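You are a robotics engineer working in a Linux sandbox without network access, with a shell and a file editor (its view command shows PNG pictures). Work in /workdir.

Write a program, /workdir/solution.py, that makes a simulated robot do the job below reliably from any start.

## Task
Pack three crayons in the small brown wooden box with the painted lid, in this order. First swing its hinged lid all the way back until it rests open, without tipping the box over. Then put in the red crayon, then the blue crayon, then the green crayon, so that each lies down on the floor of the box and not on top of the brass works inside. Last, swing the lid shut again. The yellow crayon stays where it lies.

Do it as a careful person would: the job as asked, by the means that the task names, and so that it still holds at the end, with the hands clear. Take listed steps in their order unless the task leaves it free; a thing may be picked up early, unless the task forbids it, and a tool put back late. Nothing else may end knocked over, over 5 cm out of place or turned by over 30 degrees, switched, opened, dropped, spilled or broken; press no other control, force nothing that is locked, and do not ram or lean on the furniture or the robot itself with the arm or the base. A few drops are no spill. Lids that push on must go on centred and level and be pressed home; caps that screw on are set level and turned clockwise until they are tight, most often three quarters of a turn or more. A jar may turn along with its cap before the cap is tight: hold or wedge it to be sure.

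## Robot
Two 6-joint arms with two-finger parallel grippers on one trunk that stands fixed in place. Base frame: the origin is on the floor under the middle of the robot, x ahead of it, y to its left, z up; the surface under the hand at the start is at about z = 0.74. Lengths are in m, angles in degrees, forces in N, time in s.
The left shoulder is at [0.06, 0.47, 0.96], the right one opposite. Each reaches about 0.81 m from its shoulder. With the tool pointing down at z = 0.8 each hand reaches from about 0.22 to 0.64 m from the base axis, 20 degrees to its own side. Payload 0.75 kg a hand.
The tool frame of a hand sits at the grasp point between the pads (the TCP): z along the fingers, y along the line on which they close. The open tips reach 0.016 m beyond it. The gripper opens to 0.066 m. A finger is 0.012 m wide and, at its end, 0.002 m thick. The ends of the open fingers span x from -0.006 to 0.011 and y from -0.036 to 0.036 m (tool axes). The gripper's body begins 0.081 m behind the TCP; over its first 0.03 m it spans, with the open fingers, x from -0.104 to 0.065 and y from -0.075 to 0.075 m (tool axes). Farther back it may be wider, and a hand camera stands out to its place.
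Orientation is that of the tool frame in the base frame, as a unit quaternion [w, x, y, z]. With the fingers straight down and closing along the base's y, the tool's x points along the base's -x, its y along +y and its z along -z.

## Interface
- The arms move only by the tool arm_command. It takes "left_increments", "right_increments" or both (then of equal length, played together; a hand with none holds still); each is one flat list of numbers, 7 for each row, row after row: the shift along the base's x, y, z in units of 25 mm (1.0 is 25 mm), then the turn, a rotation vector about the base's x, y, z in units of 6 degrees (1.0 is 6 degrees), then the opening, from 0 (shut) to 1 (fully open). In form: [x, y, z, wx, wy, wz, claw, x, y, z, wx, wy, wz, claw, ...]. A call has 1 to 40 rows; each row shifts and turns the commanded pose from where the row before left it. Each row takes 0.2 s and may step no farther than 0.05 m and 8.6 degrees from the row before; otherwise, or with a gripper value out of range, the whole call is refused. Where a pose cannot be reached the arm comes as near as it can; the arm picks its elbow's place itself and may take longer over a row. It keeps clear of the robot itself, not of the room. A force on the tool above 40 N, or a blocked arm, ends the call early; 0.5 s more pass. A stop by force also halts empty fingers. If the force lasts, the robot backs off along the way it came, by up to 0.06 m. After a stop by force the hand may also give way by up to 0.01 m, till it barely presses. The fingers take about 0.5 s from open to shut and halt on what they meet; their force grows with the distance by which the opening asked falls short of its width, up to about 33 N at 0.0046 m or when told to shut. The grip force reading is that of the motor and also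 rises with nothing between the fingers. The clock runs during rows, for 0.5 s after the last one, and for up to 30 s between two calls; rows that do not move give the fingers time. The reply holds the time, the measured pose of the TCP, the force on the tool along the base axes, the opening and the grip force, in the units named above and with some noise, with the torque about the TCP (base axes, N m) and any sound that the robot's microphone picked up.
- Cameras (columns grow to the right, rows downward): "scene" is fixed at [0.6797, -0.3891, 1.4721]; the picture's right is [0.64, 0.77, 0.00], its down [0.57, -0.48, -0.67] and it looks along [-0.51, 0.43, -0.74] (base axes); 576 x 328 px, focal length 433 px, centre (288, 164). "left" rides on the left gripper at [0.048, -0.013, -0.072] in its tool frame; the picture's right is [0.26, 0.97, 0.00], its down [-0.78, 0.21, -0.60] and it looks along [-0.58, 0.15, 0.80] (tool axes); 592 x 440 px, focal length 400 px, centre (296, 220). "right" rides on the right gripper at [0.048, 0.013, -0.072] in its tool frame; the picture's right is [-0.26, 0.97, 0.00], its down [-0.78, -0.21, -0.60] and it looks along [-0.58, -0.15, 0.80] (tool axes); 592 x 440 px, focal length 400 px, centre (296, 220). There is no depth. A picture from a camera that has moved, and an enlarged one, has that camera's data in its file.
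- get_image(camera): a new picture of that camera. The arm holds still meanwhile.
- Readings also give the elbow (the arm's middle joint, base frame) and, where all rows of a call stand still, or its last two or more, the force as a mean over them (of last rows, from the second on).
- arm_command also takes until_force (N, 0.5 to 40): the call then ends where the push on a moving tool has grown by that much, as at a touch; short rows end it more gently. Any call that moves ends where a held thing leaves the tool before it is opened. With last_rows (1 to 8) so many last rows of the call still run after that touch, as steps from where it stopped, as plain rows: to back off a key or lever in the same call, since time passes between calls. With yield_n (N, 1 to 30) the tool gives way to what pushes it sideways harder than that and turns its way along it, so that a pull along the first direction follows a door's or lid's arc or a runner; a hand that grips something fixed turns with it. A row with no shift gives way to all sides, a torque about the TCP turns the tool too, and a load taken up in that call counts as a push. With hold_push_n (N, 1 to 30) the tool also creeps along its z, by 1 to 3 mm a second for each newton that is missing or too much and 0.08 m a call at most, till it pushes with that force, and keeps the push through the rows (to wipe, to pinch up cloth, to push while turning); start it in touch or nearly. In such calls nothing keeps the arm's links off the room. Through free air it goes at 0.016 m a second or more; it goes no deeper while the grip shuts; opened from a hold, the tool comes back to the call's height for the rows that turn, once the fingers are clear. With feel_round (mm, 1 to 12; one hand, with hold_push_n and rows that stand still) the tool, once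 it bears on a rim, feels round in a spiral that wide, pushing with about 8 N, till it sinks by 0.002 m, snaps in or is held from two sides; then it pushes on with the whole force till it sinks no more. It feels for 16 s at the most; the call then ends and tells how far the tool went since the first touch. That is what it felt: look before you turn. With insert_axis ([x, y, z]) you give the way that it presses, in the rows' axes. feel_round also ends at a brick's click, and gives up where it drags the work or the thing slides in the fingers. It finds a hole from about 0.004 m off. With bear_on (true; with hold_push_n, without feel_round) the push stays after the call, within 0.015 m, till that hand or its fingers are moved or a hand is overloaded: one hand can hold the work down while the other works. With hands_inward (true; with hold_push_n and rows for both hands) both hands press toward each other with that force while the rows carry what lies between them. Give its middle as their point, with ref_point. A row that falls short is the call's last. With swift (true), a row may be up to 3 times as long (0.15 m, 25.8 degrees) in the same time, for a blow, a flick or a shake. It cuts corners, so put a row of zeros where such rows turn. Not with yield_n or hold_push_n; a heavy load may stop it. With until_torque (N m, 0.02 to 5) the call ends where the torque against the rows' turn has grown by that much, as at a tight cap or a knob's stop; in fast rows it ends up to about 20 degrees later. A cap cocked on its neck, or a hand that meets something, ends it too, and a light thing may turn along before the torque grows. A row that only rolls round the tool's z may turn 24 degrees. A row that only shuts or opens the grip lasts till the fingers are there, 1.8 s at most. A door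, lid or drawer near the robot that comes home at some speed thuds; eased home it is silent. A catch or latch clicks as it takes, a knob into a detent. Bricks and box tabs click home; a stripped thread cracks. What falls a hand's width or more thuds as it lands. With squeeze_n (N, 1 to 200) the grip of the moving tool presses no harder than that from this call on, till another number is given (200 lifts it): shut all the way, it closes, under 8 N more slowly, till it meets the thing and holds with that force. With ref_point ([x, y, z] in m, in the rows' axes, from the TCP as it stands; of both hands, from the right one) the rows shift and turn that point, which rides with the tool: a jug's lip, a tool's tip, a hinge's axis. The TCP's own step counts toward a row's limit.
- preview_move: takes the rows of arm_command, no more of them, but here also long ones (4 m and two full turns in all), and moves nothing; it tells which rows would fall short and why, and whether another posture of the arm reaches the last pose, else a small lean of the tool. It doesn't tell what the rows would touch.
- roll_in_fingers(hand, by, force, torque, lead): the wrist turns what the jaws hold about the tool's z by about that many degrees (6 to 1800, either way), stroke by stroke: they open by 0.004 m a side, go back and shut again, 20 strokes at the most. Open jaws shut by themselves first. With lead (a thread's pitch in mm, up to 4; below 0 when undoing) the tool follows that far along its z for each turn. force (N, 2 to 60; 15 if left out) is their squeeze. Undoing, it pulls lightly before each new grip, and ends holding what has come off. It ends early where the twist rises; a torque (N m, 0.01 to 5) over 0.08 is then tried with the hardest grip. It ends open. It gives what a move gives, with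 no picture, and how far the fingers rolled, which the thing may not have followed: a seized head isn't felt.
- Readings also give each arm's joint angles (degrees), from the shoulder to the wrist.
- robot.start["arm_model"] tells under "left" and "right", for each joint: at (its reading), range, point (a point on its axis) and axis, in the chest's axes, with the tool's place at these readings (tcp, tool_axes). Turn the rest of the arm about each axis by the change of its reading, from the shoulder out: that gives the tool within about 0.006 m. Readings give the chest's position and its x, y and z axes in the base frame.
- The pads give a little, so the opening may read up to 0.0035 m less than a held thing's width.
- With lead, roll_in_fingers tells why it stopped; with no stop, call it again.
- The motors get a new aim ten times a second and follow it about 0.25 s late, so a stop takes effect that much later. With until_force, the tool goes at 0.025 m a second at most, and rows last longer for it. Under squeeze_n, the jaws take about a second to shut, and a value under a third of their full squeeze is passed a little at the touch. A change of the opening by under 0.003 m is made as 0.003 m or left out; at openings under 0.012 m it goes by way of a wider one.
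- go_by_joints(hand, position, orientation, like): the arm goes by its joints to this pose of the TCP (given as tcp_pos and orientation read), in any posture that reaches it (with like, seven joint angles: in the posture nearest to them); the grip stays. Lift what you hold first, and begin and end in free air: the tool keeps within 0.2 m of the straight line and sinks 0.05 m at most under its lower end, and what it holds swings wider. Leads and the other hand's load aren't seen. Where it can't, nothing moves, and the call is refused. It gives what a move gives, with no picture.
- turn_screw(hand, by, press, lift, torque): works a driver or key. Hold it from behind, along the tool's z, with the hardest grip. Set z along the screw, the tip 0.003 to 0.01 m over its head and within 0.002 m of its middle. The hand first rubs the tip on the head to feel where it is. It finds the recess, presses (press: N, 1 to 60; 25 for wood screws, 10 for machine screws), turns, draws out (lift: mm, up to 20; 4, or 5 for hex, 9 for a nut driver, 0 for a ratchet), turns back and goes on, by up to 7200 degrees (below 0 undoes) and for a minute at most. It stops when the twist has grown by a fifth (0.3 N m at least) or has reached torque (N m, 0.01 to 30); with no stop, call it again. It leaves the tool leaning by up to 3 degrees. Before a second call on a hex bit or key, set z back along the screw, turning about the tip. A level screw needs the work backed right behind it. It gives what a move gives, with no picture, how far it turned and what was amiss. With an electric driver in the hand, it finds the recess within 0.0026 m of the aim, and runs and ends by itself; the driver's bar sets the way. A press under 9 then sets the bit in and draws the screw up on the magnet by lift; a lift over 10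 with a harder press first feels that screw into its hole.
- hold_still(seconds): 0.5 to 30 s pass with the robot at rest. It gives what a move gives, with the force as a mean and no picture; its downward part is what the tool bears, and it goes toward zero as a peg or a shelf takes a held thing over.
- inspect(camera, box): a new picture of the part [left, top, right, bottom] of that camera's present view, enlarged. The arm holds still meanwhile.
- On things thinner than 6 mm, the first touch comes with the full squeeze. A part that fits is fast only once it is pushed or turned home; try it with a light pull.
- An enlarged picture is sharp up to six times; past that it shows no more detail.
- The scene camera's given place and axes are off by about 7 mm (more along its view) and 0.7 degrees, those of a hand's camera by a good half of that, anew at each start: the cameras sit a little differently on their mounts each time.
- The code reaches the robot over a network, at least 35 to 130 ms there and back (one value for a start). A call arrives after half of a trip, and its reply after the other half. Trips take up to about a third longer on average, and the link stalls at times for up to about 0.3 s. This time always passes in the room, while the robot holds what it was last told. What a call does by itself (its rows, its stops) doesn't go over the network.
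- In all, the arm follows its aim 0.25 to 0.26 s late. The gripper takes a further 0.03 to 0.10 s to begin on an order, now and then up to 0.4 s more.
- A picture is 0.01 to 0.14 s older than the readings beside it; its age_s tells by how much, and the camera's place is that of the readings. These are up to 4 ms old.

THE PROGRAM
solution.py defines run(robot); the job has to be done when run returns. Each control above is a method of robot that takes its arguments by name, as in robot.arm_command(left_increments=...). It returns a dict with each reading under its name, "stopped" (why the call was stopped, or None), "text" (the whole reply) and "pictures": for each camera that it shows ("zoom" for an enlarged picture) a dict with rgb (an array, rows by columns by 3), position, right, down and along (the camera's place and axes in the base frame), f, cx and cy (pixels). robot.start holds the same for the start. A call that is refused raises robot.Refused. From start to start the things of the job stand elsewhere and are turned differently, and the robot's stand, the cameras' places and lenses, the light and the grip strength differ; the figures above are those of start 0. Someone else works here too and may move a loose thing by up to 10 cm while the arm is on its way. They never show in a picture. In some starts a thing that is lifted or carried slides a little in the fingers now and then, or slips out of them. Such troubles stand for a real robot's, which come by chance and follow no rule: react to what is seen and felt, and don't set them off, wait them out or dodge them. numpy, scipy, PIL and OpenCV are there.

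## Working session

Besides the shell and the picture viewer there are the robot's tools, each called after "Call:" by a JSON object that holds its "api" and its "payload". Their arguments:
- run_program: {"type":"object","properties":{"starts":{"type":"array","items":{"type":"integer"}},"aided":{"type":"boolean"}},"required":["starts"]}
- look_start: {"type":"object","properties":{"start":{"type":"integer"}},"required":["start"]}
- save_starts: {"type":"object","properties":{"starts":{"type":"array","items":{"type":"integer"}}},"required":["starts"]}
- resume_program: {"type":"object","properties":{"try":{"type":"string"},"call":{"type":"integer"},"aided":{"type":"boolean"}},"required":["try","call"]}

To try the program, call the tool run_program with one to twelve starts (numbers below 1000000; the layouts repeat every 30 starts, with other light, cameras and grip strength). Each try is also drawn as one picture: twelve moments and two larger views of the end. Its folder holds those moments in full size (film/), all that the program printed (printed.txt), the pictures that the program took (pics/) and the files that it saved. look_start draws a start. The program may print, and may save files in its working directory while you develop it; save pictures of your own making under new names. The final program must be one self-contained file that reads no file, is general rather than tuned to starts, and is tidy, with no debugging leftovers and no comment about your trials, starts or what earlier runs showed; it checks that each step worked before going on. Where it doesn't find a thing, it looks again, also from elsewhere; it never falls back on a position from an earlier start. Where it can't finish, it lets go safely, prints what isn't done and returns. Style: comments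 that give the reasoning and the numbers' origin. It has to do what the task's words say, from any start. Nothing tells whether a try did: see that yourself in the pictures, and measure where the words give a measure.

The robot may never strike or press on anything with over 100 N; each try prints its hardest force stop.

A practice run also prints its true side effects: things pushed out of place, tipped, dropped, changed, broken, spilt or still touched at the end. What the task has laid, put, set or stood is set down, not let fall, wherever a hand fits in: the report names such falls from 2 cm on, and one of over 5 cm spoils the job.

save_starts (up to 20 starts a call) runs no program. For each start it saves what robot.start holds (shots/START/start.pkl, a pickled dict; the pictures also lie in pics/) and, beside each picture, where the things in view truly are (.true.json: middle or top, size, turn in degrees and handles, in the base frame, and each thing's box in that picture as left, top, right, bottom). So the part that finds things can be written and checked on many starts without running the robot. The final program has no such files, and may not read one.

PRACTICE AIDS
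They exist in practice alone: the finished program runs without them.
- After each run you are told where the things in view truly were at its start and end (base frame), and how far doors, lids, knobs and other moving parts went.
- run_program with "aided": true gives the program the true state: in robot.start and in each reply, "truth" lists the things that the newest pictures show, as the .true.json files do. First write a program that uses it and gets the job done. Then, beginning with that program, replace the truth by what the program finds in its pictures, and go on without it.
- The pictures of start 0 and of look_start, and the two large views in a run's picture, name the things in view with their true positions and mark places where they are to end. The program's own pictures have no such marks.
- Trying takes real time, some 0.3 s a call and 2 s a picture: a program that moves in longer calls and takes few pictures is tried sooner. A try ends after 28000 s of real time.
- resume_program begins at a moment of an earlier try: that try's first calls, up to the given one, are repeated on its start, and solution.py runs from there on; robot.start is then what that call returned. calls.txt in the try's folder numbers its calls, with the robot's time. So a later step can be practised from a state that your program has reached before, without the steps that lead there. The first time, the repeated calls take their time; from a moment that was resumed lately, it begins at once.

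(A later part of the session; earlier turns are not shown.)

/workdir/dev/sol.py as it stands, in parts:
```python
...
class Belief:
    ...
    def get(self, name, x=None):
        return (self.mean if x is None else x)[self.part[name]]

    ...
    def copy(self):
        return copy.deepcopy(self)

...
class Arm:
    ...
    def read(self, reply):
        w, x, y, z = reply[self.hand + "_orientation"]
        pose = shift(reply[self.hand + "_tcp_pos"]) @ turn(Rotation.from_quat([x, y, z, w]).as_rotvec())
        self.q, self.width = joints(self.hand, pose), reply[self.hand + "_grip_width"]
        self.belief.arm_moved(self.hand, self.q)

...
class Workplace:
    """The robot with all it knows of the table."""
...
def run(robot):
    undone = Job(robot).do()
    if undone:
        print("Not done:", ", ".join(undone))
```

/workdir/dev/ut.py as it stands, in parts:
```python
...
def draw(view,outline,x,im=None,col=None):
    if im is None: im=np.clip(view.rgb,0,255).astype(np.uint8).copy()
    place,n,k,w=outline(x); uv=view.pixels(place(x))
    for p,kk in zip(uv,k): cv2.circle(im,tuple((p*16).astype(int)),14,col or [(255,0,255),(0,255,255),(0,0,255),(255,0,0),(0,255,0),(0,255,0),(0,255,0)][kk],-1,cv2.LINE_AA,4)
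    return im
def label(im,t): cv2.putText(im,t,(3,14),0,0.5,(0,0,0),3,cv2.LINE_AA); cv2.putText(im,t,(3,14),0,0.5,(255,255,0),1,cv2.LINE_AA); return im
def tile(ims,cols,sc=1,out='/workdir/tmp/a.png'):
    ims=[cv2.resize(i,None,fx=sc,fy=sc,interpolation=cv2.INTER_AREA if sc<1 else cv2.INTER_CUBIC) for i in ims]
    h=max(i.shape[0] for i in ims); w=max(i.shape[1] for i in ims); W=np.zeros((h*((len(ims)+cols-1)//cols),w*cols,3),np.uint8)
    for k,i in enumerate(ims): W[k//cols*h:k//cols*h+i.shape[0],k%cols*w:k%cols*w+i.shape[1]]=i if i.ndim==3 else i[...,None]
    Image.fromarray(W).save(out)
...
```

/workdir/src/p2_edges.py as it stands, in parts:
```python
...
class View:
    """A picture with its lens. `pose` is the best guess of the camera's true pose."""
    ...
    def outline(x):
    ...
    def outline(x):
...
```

Call:
{"api": "run_program", "payload": {"starts": [0], "aided": true}}

```text
start 0: the program ran to its end; ended at 303 s after 113 calls; force stops 0; side effects: none; picture: runs/013_start0/film.png
truly, at the start (base frame, m): music box lid middle [0.454, 0.03, 0.816], turned to -0.0 degrees (shut 0.0, open 100.0); wax crayon middle [0.328, -0.197, 0.745], turned 22.0 degrees; music box middle [0.455, 0.031, 0.775], turned -37.0 degrees; wax crayon middle [0.321, 0.222, 0.745], turned 128.0 degrees; wax crayon middle [0.278, 0.091, 0.745], turned -180.0 degrees; sewing run button middle [0.505, -0.21, 0.93], slid to -0.0 (shut 0.0, open 0.003); presser foot middle [0.571, -0.164, 0.858], slid to 0.0003 (shut 0.0, open 0.016); music box crank middle [0.542, -0.013, 0.769], turned to -0.0 degrees (shut 0.0, open 360.0); wax crayon middle [0.33, 0.32, 0.745], turned 90.0 degrees; wool ball middle [0.483, 0.324, 0.764], turned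 91.0 degrees; sewing machine middle [0.552, -0.315, 0.876], turned -90.0 degrees; wool ball middle [0.482, 0.418, 0.767], turned 90.0 degrees
truly, at the end (base frame, m): music box lid middle [0.509, 0.091, 0.866], turned to 100.0 degrees (shut 0.0, open 100.0); wax crayon middle [0.475, 0.079, 0.765], turned -130.0 degrees; music box middle [0.463, 0.037, 0.775], turned -40.0 degrees; wax crayon middle [0.514, -0.008, 0.782], turned 140.0 degrees; wax crayon middle [0.278, 0.091, 0.745], turned -180.0 degrees; stitch dial middle [0.485, -0.465, 0.9], turned to 0.0 degrees (shut 0.0, open 180.0); bobbin winder middle [0.56, -0.44, 1.014], slid to 0.0 (shut 0.0, open 0.02); sewing hand wheel middle [0.56, -0.534, 0.945], turned to 0.0 degrees (shut 0.0, open 360.0); sewing machine middle [0.552, -0.315, 0.876], turned -90.0 degrees; wax crayon middle [0.33, 0.32, 0.745], turned 90.0 degrees; sewing machine switch middle [0.456, -0.465, 0.77], turned to -10.0 degrees (shut -10.0, open 10.0); wool ball middle [0.482, 0.418, 0.767], turned 90.0 degrees; wool ball middle [0.483, 0.324, 0.764], turned 91.0 degrees; cotton reel middle [0.39, -0.6, 0.762], turned 90.0 degrees; cotton patch middle [0.37, 0.6, 0.74], its own corners [[0.27, 0.7, 0.74], [0.27, 0.5, 0.74], [0.47, 0.5, 0.74], [0.47, 0.7, 0.74]], 100% lying open; cotton reel middle [0.44, -0.6, 0.762], turned 90.0 degrees
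truly, parts that move: music box lid turns from 0 (shut) to 100 (open) degrees: -0 at the start, -0 to 100 on the way, 100 at the end; sewing run button slides from 0 (shut) to 3 (open) mm: -0 at the start, -0 to -0 on the way, -0 at the end; presser foot slides from 0 (shut) to 16 (open) mm: 0.3 at the start, 0.3 to 0.3 on the way, 0.3 at the end; music box crank turns from 0 (shut) to 360 (open) degrees: -0 at the start, -0 to -0 on the way, 0 at the end; wool winder crank turns from 0 (shut) to 360 (open) degrees: 0 at the start, 0 to 0 on the way, 0 at the end; winder cone turns from 0 (shut) to 360 (open) degrees: 0 at the start, 0 to 0 on the way, 0 at the end; sewing machine switch turns from -10 (shut) to 10 (open) degrees: -10 at the start, -10 to -10 on the way, -10 at the end; sewing needle bar slides from 0 (shut) to 22 (open) mm: 0.4 at the start, 0.4 to 0.4 on the way, 0.4 at the end
Traceback (most recent call last):
  File "/workdir/dev/harness.py", line 54, in run
    try: sol.run(R)
         ~~~~~~~^^^
  File "/workdir/dev/sol.py", line 1822, in run
    undone = Job(robot).do()
  File "/workdir/dev/sol.py", line 1812, in do
    while steps and self.persist(*steps[0][1:]):
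                    ~~~~~~~~~~~~^^^^^^^^^^^^^^^
  File "/workdir/dev/sol.py", line 1797, in persist
    if attempt(*arguments):
       ~~~~~~~^^^^^^^^^^^^
  File "/workdir/dev/sol.py", line 1691, in pack
    if easier + 0.6 < cost and self.relay(colour, room, crayon, taker, hold_then, cost - easier):
                               ~~~~~~~~~~^^^^^^^^^^^^^^^^^^^^^^^^^^^^^^^^^^^^^^^^^^^^^^^^^^^^^^^
  File "/workdir/dev/sol.py", line 1703, in relay
    cost, hold, roll, spot, giver = min(
                                    ~~~^
  File "/workdir/dev/sol.py", line 1704, in <genexpr>
    ((*plan_relay(room, hand, crayon, taker, hold, views), hand) for hand in HANDS), key=cost_of)
       ~~~~~~~~~~^^^^^^^^^^^^^^^^^^^^^^^^^^^^^^^^^^^^^^^^
  File "/workdir/dev/sol.py", line 1191, in plan_relay
    value, best = plan(cost, [*HOLD_LOW, -35 * DEG, 0.29, -0.2, -4], [1, 42 * DEG, 0.015, 35 * DEG, 0.55, 0.25, 4])
                  ~~~~^^^^^^^^^^^^^^^^^^^^^^^^^^^^^^^^^^^^^^^^^^^^^^^^^^^^^^^^^^^^^^^^^^^^^^^^^^^^^^^^^^^^^^^^^^^^^
  File "/workdir/dev/sol.py", line 920, in plan
    values = cost(crowd)
  File "/workdir/dev/sol.py", line 1182, in cost
    bare = np.max([evidence(view, "table", points[..., None, :], 0) for view in views], axis=0)
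                   ~~~~~~~~^^^^^^^^^^^^^^^^^^^^^^^^^^^^^^^^^^^^^^^^
  File "/workdir/dev/sol.py", line 572, in evidence
    return ((sample(shade_map(view, name), uv) - chance) * (view.shows(uv, 1) & counts)).mean(-1)
             ~~~~~~^^^^^^^^^^^^^^^^^^^^^^^^^^^
  File "/workdir/dev/sol.py", line 278, in sample
    values = cv2.remap(image, flat, None, cv2.INTER_LINEAR, borderMode=cv2.BORDER_REPLICATE)
cv2.error: OpenCV(4.12.0) /io/opencv/modules/imgproc/src/imgwarp.cpp:1713: error: (-215:Assertion failed) dst.cols < SHRT_MAX && dst.rows < SHRT_MAX && src.cols < SHRT_MAX && src.rows < SHRT_MAX in function 'remap'

calls 114 cpu 84
```

```bash
cd /workdir && cat runs/013_start0/notes.txt
```

```text
  7 locate box 1.87 [0.858 0.841 0 0.981]
  7 notice red 0.997 [0.326 -0.209 0.745 1.91 0]
  7 notice blue 0.882 [0.328 0.214 0.745 3.82 0]
  7 notice green 0.8 [0.278 0.0859 0.745 4.72 0]
  7 notice yellow 1 [0.337 0.306 0.745 3.08 0]
  7    pinch left 0.425 [-3 -15 -86 6 6 -41 -6 -89 6 6]
  9 track left 0.881 box [455 28 -38] lid 0.0 /[-0] err [1.6 -2.2] -0.9
 11   far 0.973 0.778
 11 track left 0.691 box [454 27 -38] lid 0.0 /[-0] err [1.5 -3.6] -0.9
 11 machine[0.549 -0.294 1.61] true [0.552, -0.315, 0.876] 0.0
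 11    pinch left 0.355 [-1 -13 -87 6 5 -40 -4 -90 5 7]
 11 plan_pinch left 0.355 1.2e-13 55
 14 track scene 0.874 box [454 28 -38] lid 0.0 /[-0] err [1.4 -3] -0.7
 16 track scene 0.806 box [454 28 -38] lid 0.0 /[-0] err [1.5 -3.2] -0.7
 17   far 0.339 0
 17 track left 0.569 box [454 28 -38] lid 0.0 /[-0] err [1 -2.8] -0.7
 21 tab width 0.0393 miss [-0.6 -0.5 1.3] 0.5 F [-3.3 4.5 0.6]
 28 track left 0.843 box [457 34 -40] lid 55.1 /[53] err [-0.4 -3.3] -0.4
 30   far 0.732 0.667
 30 track left 0.699 box [458 36 -40] lid 53.3 /[53] err [-0.4 -0.9] -0.4
 30    push left 0.0692 [37 -23 -86 -11 -35 -1 -9 -2 -5 -32]
 30    push left 0.0692 [37 -23 -86 -11 -35 -1 -9 -2 -5 -32]
 30 plan_push left 0.0692 53.3 100
 33 track scene 0.87 box [457 34 -41] lid 53.1 /[53] err [-0.3 -3.4] -0.9
 35 track scene 0.874 box [457 34 -41] lid 53.1 /[53] err [-0.3 -3.4] -0.9
 38 pushed miss [-0.4 -1.2 -2.2] 0.3 F [-11.4 6.8 -0.6]
 42   far 0.632 0.712
 42 track left 0.725 box [457 35 -41] lid 98.2 /[99.9] err [-0.5 -2.3] -1.4
 44   far 0.686 0.761
 44 track left 0.769 box [456 33 -41] lid 98.5 /[99.9] err [-1 -4.1] -1.0
 44 ## Done: open the lid
 47 notice red 0.983 [0.323 -0.19 0.745 1.79 0]
 47 on table red 0.914 inbox [48.1 -259 5 147 -0] err [-6.1 3.1 0] yaw -6 dip -0/0
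 47 notice blue 0 None
 47 notice yellow 0 None
 47 notice green 0 None
 47 direct red 0.275 right rear [-0.873 9.54 -30.5] 2.36
 50 hover 0.975 inbox [57.7 -262 5 148 -0] err [-0.8 -5.3 0] yaw -5 dip -0/0
 53 down miss [-0.1 -1.7 0.4] 0.5 F [-11.3 -10.7 16.6]
 54 grip 0.0096 miss [0.3 -2.1 0.9] 0.6 F [-5.7 -2.9 0]
 55 entry 0.169 [0.602 26.4 37.2 45.6]
 57   far 0.599 0.758
 57 track scene 0.758 box [457 33 -41] lid 99.5 /[99.9] err [-0 -3.7] -0.7
 59   far 0.501 0.767
 59 track scene 0.776 box [457 33 -41] lid 99.6 /[99.9] err [0 -3.7] -0.7
 60 hold 0.676 [-0.343 -0.043 -0.546 0.0104 -1.23] inbox [-15.3 24.5 117 0.9 26.9] err [3.1 -12.3 2] yaw 14 dip 27/46 true inbox [-25 28 115] z [89 142]
 64 hold 0.703 [0.00764 -0.071 -0.0274 0.0159 0.334] inbox [-6.8 32 66.3 -0.6 26.6] err [3.4 -13.1 1.3] yaw 14 dip 27/45 true inbox [-17 36 65] z [38 91]
 66 inserted box [457 33 -41] lid 99.6 /[100] err [-1 -7.1] -0.7 inbox [-0.8 38.5 45.8 0.7 26.3] err [5.1 -12.1 0.8] yaw 15 dip 26/45 true inbox [-13 37 45] z [20 71] miss [-3.4 5.5 4.2] 0.9 F [-2.6 0 7.4]
 73   far 0.412 0
 73 track right 0.633 box [457 33 -41] lid 99.6 /[100] err [-0.3 -6.7] -0.6
 75   far 0.436 0.704
 75 track right 0.73 box [459 33 -39] lid 99.6 /[100] err [0.8 -5.6] 0.7
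 75 in box red 0.952 inbox [-18.4 42.4 31.7 2.6 9.2] err [-3.4 -2.4 6.7] yaw 2 dip 9/0 true inbox [-17 41 25] z [20 31]
 75 in box red [0.691 0.535] inbox [-19.2 40.8 25.8 1.7 3.8] err [-4.1 -3 0.8] yaw 1 dip 4/0 true inbox [-17 41 25] z [20 31]
 75 ## Done: pack the red crayon
 79 notice blue 1 [0.32 0.221 0.745 3.75 0]
 79 on table blue 1 inbox [-227 57.3 5 -103 -0] err [-0.9 -0.7 0] yaw -0 dip -0/0
 79 notice yellow 0.177 [0.298 0.321 0.745 0.292 0]
 79 notice green 0 None
 79 direct blue 0.342 left crank end [1 7.52 -20.3] -0.861
 82 hover 0.857 inbox [-227 57.1 5 -103 0] err [-0.7 -1.1 0] yaw -0 dip 0/0
 85 down miss [0.2 1.3 -1] 0.4 F [-3.7 3.9 7.9]
 86 grip 0.0096 miss [-0 1.7 -0.8] 0.3 F [-3.4 2.4 0.2]
 87 entry 0.328 [0.445 32.2 32.9 46]
 89   far 0.509 0.693
 89 track scene 0.707 box [460 34 -40] lid 99.7 /[100] err [1.3 -4.5] 0.2
 91   far 0.433 0.704
 91 track scene 0.715 box [460 34 -40] lid 99.7 /[100] err [1.3 -4.4] 0.2
 92 hold 0.95 [-0.843 0.00473 -0.92 -0.00885 -1.75] inbox [54.4 8.4 122 -88 33.5] err [-5.7 -3.6 2.3] yaw 20 dip 34/47 true inbox [58 11 120] z [89 152]
 95 hold 1 [0.141 0.005 0.0482 -0.00289 0.0499] inbox [56.8 2.1 70.9 -90 32.1] err [-5.9 -4 0.9] yaw 18 dip 32/45 true inbox [60 5 70] z [40 100]
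 97 inserted box [460 34 -40] lid 99.7 /[100] err [1.3 -4.4] 0.2 inbox [60.9 -6.2 51.2 -89.2 32.3] err [-6 -3 1.2] yaw 19 dip 32/46 true inbox [65 -4 50] z [20 81] miss [3.3 1.4 5.7] 0.7 F [-9.9 18.8 6.9]
104 track left 0.808 box [459 34 -41] lid 99.7 /[100] err [-0.6 -5] -0.6
106 track left 0.838 box [459 33 -41] lid 99.7 /[100] err [-0.1 -5.3] -0.5
106 in box blue 0.883 inbox [65.6 -3.6 44.7 -88.7 23.1] err [-6.9 -4.3 2.7] yaw 1 dip 23/22 true inbox [68 -2 42] z [20 64]
106 in box blue [0.654 0.915] inbox [65.5 -2.7 44.4 -90.8 21.1] err [-6.5 -4.7 2.4] yaw -1 dip 21/22 true inbox [68 -2 42] z [20 64]
108   far 0.511 0.665
108 track left 0.665 box [459 32 -40] lid 99.7 /[100] err [0.5 -6] -0.2
110   far 0.515 0.634
110 track left 0.644 box [460 32 -40] lid 99.7 /[100] err [0.4 -5.5] -0.2
110 in box blue 1 inbox [68 -0.5 37.9 -88.7 21.8] err [-2.5 -3.8 -4.1] yaw 1 dip 22/22 true inbox [68 -2 42] z [20 64]
110 in box blue [0.543 0.646] inbox [67 -2.9 43.4 -91 21.6] err [-3.7 -4.2 1.4] yaw -1 dip 22/22 true inbox [68 -2 42] z [20 64]
110 direct blue 1.73 right crank end [-0.621 -9.92 -33] 1.18
Traceback (most recent call last):
  File "/workdir/dev/harness.py", line 54, in run
    try: sol.run(R)
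         ~~~~~~~^^^
  File "/workdir/dev/sol.py", line 1822, in run
    undone = Job(robot).do()
  File "/workdir/dev/sol.py", line 1812, in do
    while steps and self.persist(*steps[0][1:]):
                    ~~~~~~~~~~~~^^^^^^^^^^^^^^^
  File "/workdir/dev/sol.py", line 1797, in persist
    if attempt(*arguments):
       ~~~~~~~^^^^^^^^^^^^
  File "/workdir/dev/sol.py", line 1691, in pack
    if easier + 0.6 < cost and self.relay(colour, room, crayon, taker, hold_then, cost - easier):
                               ~~~~~~~~~~^^^^^^^^^^^^^^^^^^^^^^^^^^^^^^^^^^^^^^^^^^^^^^^^^^^^^^^
  File "/workdir/dev/sol.py", line 1703, in relay
    cost, hold, roll, spot, giver = min(
                                    ~~~^
  File "/workdir/dev/sol.py", line 1704, in <genexpr>
    ((*plan_relay(room, hand, crayon, taker, hold, views), hand) for hand in HANDS), key=cost_of)
       ~~~~~~~~~~^^^^^^^^^^^^^^^^^^^^^^^^^^^^^^^^^^^^^^^^
  File "/workdir/dev/sol.py", line 1191, in plan_relay
    value, best = plan(cost, [*HOLD_LOW, -35 * DEG, 0.29, -0.2, -4], [1, 42 * DEG, 0.015, 35 * DEG, 0.55, 0.25, 4])
                  ~~~~^^^^^^^^^^^^^^^^^^^^^^^^^^^^^^^^^^^^^^^^^^^^^^^^^^^^^^^^^^^^^^^^^^^^^^^^^^^^^^^^^^^^^^^^^^^^^
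  File "/workdir/dev/sol.py", line 920, in plan
    values = cost(crowd)
  File "/workdir/dev/sol.py", line 1182, in cost
    bare = np.max([evidence(view, "table", points[..., None, :], 0) for view in views], axis=0)
                   ~~~~~~~~^^^^^^^^^^^^^^^^^^^^^^^^^^^^^^^^^^^^^^^^
  File "/workdir/dev/sol.py", line 572, in evidence
    return ((sample(shade_map(view, name), uv) - chance) * (view.shows(uv, 1) & counts)).mean(-1)
             ~~~~~~^^^^^^^^^^^^^^^^^^^^^^^^^^^
  File "/workdir/dev/sol.py", line 278, in sample
    values = cv2.remap(image, flat, None, cv2.INTER_LINEAR, borderMode=cv2.BORDER_REPLICATE)
cv2.error: OpenCV(4.12.0) /io/opencv/modules/imgproc/src/imgwarp.cpp:1713: error: (-215:Assertion failed) dst.cols < SHRT_MAX && dst.rows < SHRT_MAX && src.cols < SHRT_MAX && src.rows < SHRT_MAX in function 'remap'
```

```bash
cd /workdir && ls runs/013_start0/pics | grep -v json | tr '\n' ' '; cat > dev/pics.py <<'E'
"""pics.py run cols scale idx... : tile logged pictures"""
from ut import *
import glob
d=glob.glob(f'/workdir/runs/{sys.argv[1]}')[0]; L=pickle.load(open(d+'/log.pkl','rb')); ims=[]
for a in sys.argv[4:]:
    lo,hi=(a.split('-')*2)[:2]
    for i in range(int(lo),min(int(hi)+1,len(L))):
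        for c,p in (L[i][2].get('pictures') or {}).items(): ims.append(label(np.array(p['rgb'],np.uint8).copy(),f'{i} {c}'))
tile(ims,int(sys.argv[2]),float(sys.argv[3]))
E
cd dev; python pics.py '013*' 4 0.75 50 60-66 91-106
```

```text
000_left.png 000_right.png 000_scene.png 009_scene.png 012_left.png 014_left.png 019_zoom.png 022_zoom.png 023_left.png 037_left.png 040_left.png 044_zoom.png 046_zoom.png 056_left.png 059_left.png 063_right.png 067_right.png 076_zoom.png 078_zoom.png 079_right.png 083_right.png 087_right.png 088_scene.png 093_right.png 096_right.png 101_left.png 105_left.png 113_zoom.png 115_zoom.png 116_left.png 120_left.png 123_left.png 124_scene.png 129_left.png 131_left.png 134_left.png 136_left.png 140_scene.png 
```

View /workdir/tmp/a.png

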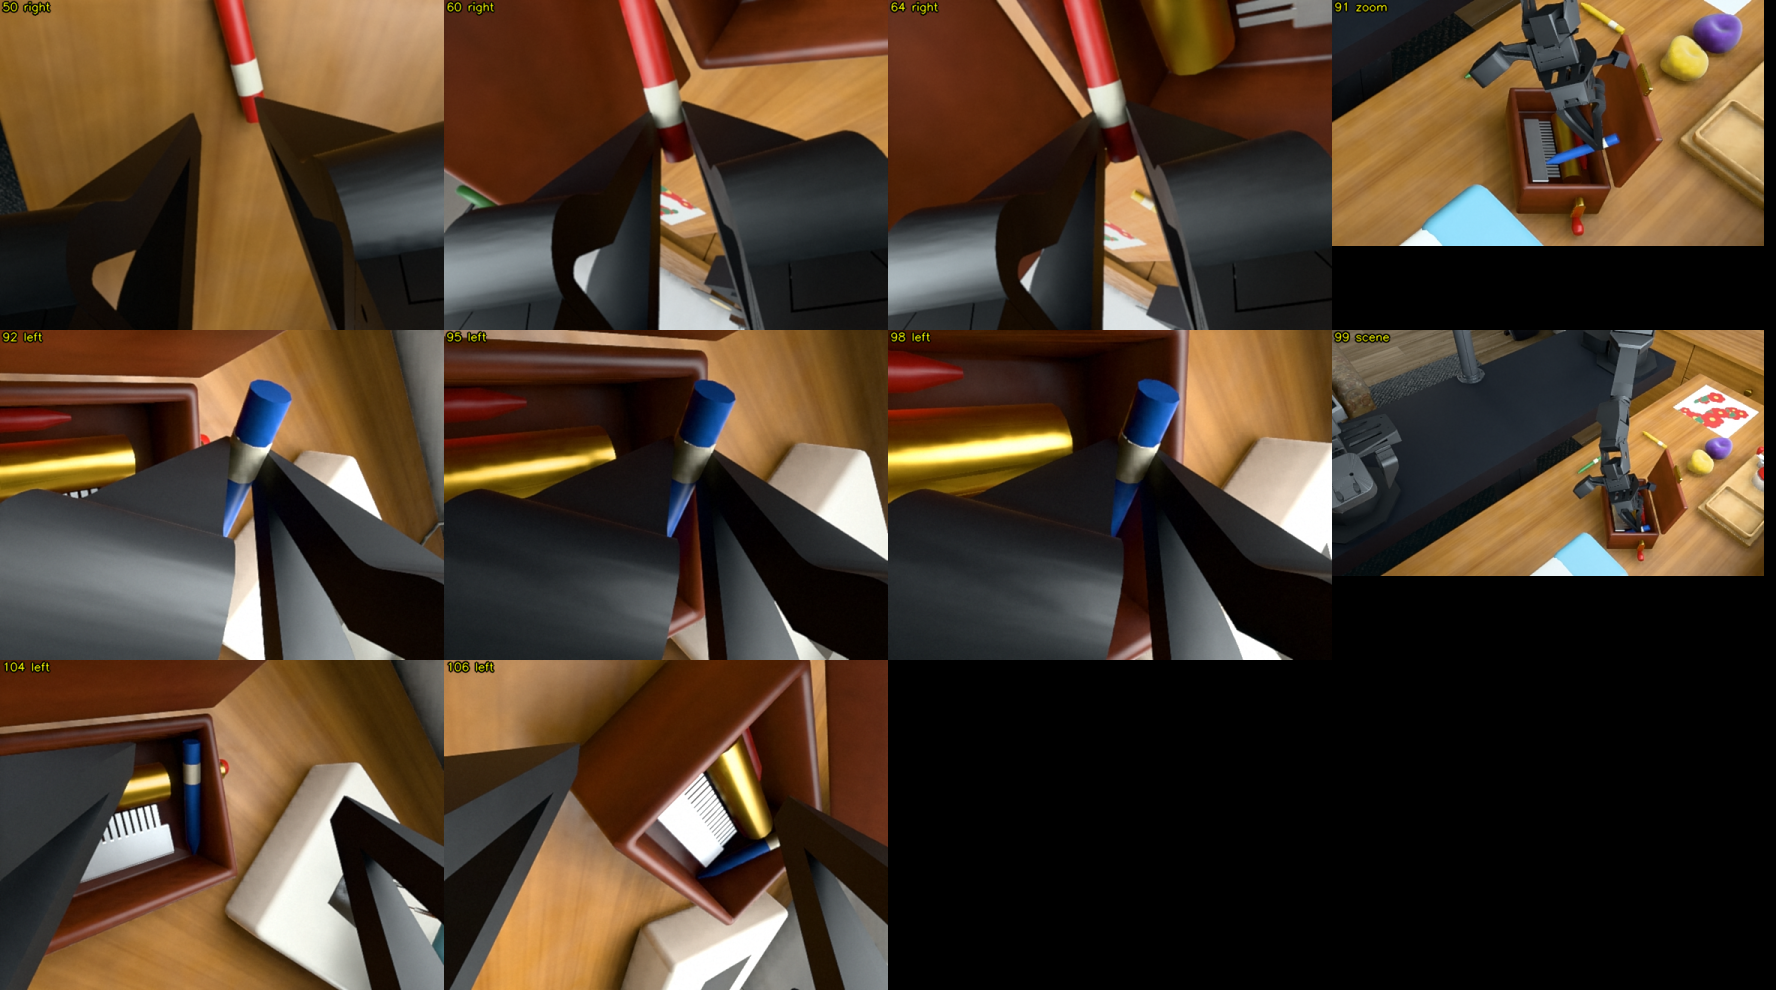

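```bash
cd /workdir && cat > dev/replay.py <<'E'
"""replay.py run [cols scale idx...]: rerun sol on a log; overlay the fits at these calls"""
from ut import *
import glob,harness,os
d=glob.glob(f'/workdir/runs/{sys.argv[1]}')[0]; L=pickle.load(open(d+'/log.pkl','rb'))
want=set()
for a in sys.argv[4:]:
    lo,hi=(a.split('-')*2)[:2]; want|=set(range(int(lo),int(hi)+1))
class End(BaseException): pass
class Play:
    class Refused(Exception): pass
    def __init__(s): s.start=L[0][2]; s.i=0; s.last=L[0][2]
    def __getattr__(s,n):
        def call(**k):
            pic=n in('get_image','inspect')
            if s.i+1>=len(L) or (want and s.i>max(want)+1): raise End
            if not pic and L[s.i+1][0] in('get_image','inspect'): return s.last
            while True:
                s.i+=1
                if s.i>=len(L): raise End
                if not pic: s.last=L[s.i][2]; return s.last
                if L[s.i][0]==n and L[s.i][1]['camera']==k['camera']: return L[s.i][2]
                if L[s.i][0] in('get_image','inspect'): print('DIVERGED at',s.i); raise End
                for a in J[0].arms.values(): a.read(L[s.i][2])
        return call
P=Play(); ims={}; J=[]
wi=sol.Workplace.__init__
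def w2(s,r): J.append(s); wi(s,r)
sol.Workplace.__init__=w2
vi=sol.View.__init__
def v2(s,*a,**k): vi(s,*a,**k); s.idx=P.i
sol.View.__init__=v2
ff=sol.fit_outline
def f2(view,outline,mean,cov,*a,**k):
    r=ff(view,outline,mean,cov,*a,**k)
    if view.idx in want:
        kinds=outline(r[0])[2]; key=(view.idx,view.camera,'f' if len(kinds) and kinds.max()==0 else 'c' if len(kinds) and kinds.max()>4 else 'b')
        if key[2]!='f' and (key not in ims or r[2]>ims[key][0]+.12):
            im=((np.clip(view.rgb,0,255)/255)**.7*255).astype(np.uint8); im[cv2.morphologyEx(view.hidden,cv2.MORPH_GRADIENT,np.ones((2,2),np.uint8))>0]=(90,90,255)
            draw(view,outline,mean,im,(255,0,255)); draw(view,outline,r[0],im,(0,255,0)); ims[key]=(r[2],label(im,f'{key} {r[2]:.2f}'))
    return r
sol.fit_outline=f2
os.chdir('/workdir/tmp')
try: harness.run(P)
except End: pass
if ims: tile([i for _,i in ims.values()],int(sys.argv[2]),float(sys.argv[3]))
E
cd dev; python replay.py '013*' 3 1 11 17 30 42 59 73 75 108 110; tail -3 ../tmp/notes.txt
```

```text
calls 113 cpu 91
110 in box blue 1 inbox [68 -0.5 37.9 -88.7 21.8] err [-2.5 -3.8 -4.1] yaw 1 dip 22/22 true inbox [68 -2 42] z [20 64]
110 in box blue [0.543 0.646] inbox [67 -2.9 43.4 -91 21.6] err [-3.7 -4.2 1.4] yaw -1 dip 22/22 true inbox [68 -2 42] z [20 64]
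110 direct blue 1.73 right crank end [-0.621 -9.92 -33] 1.18
```

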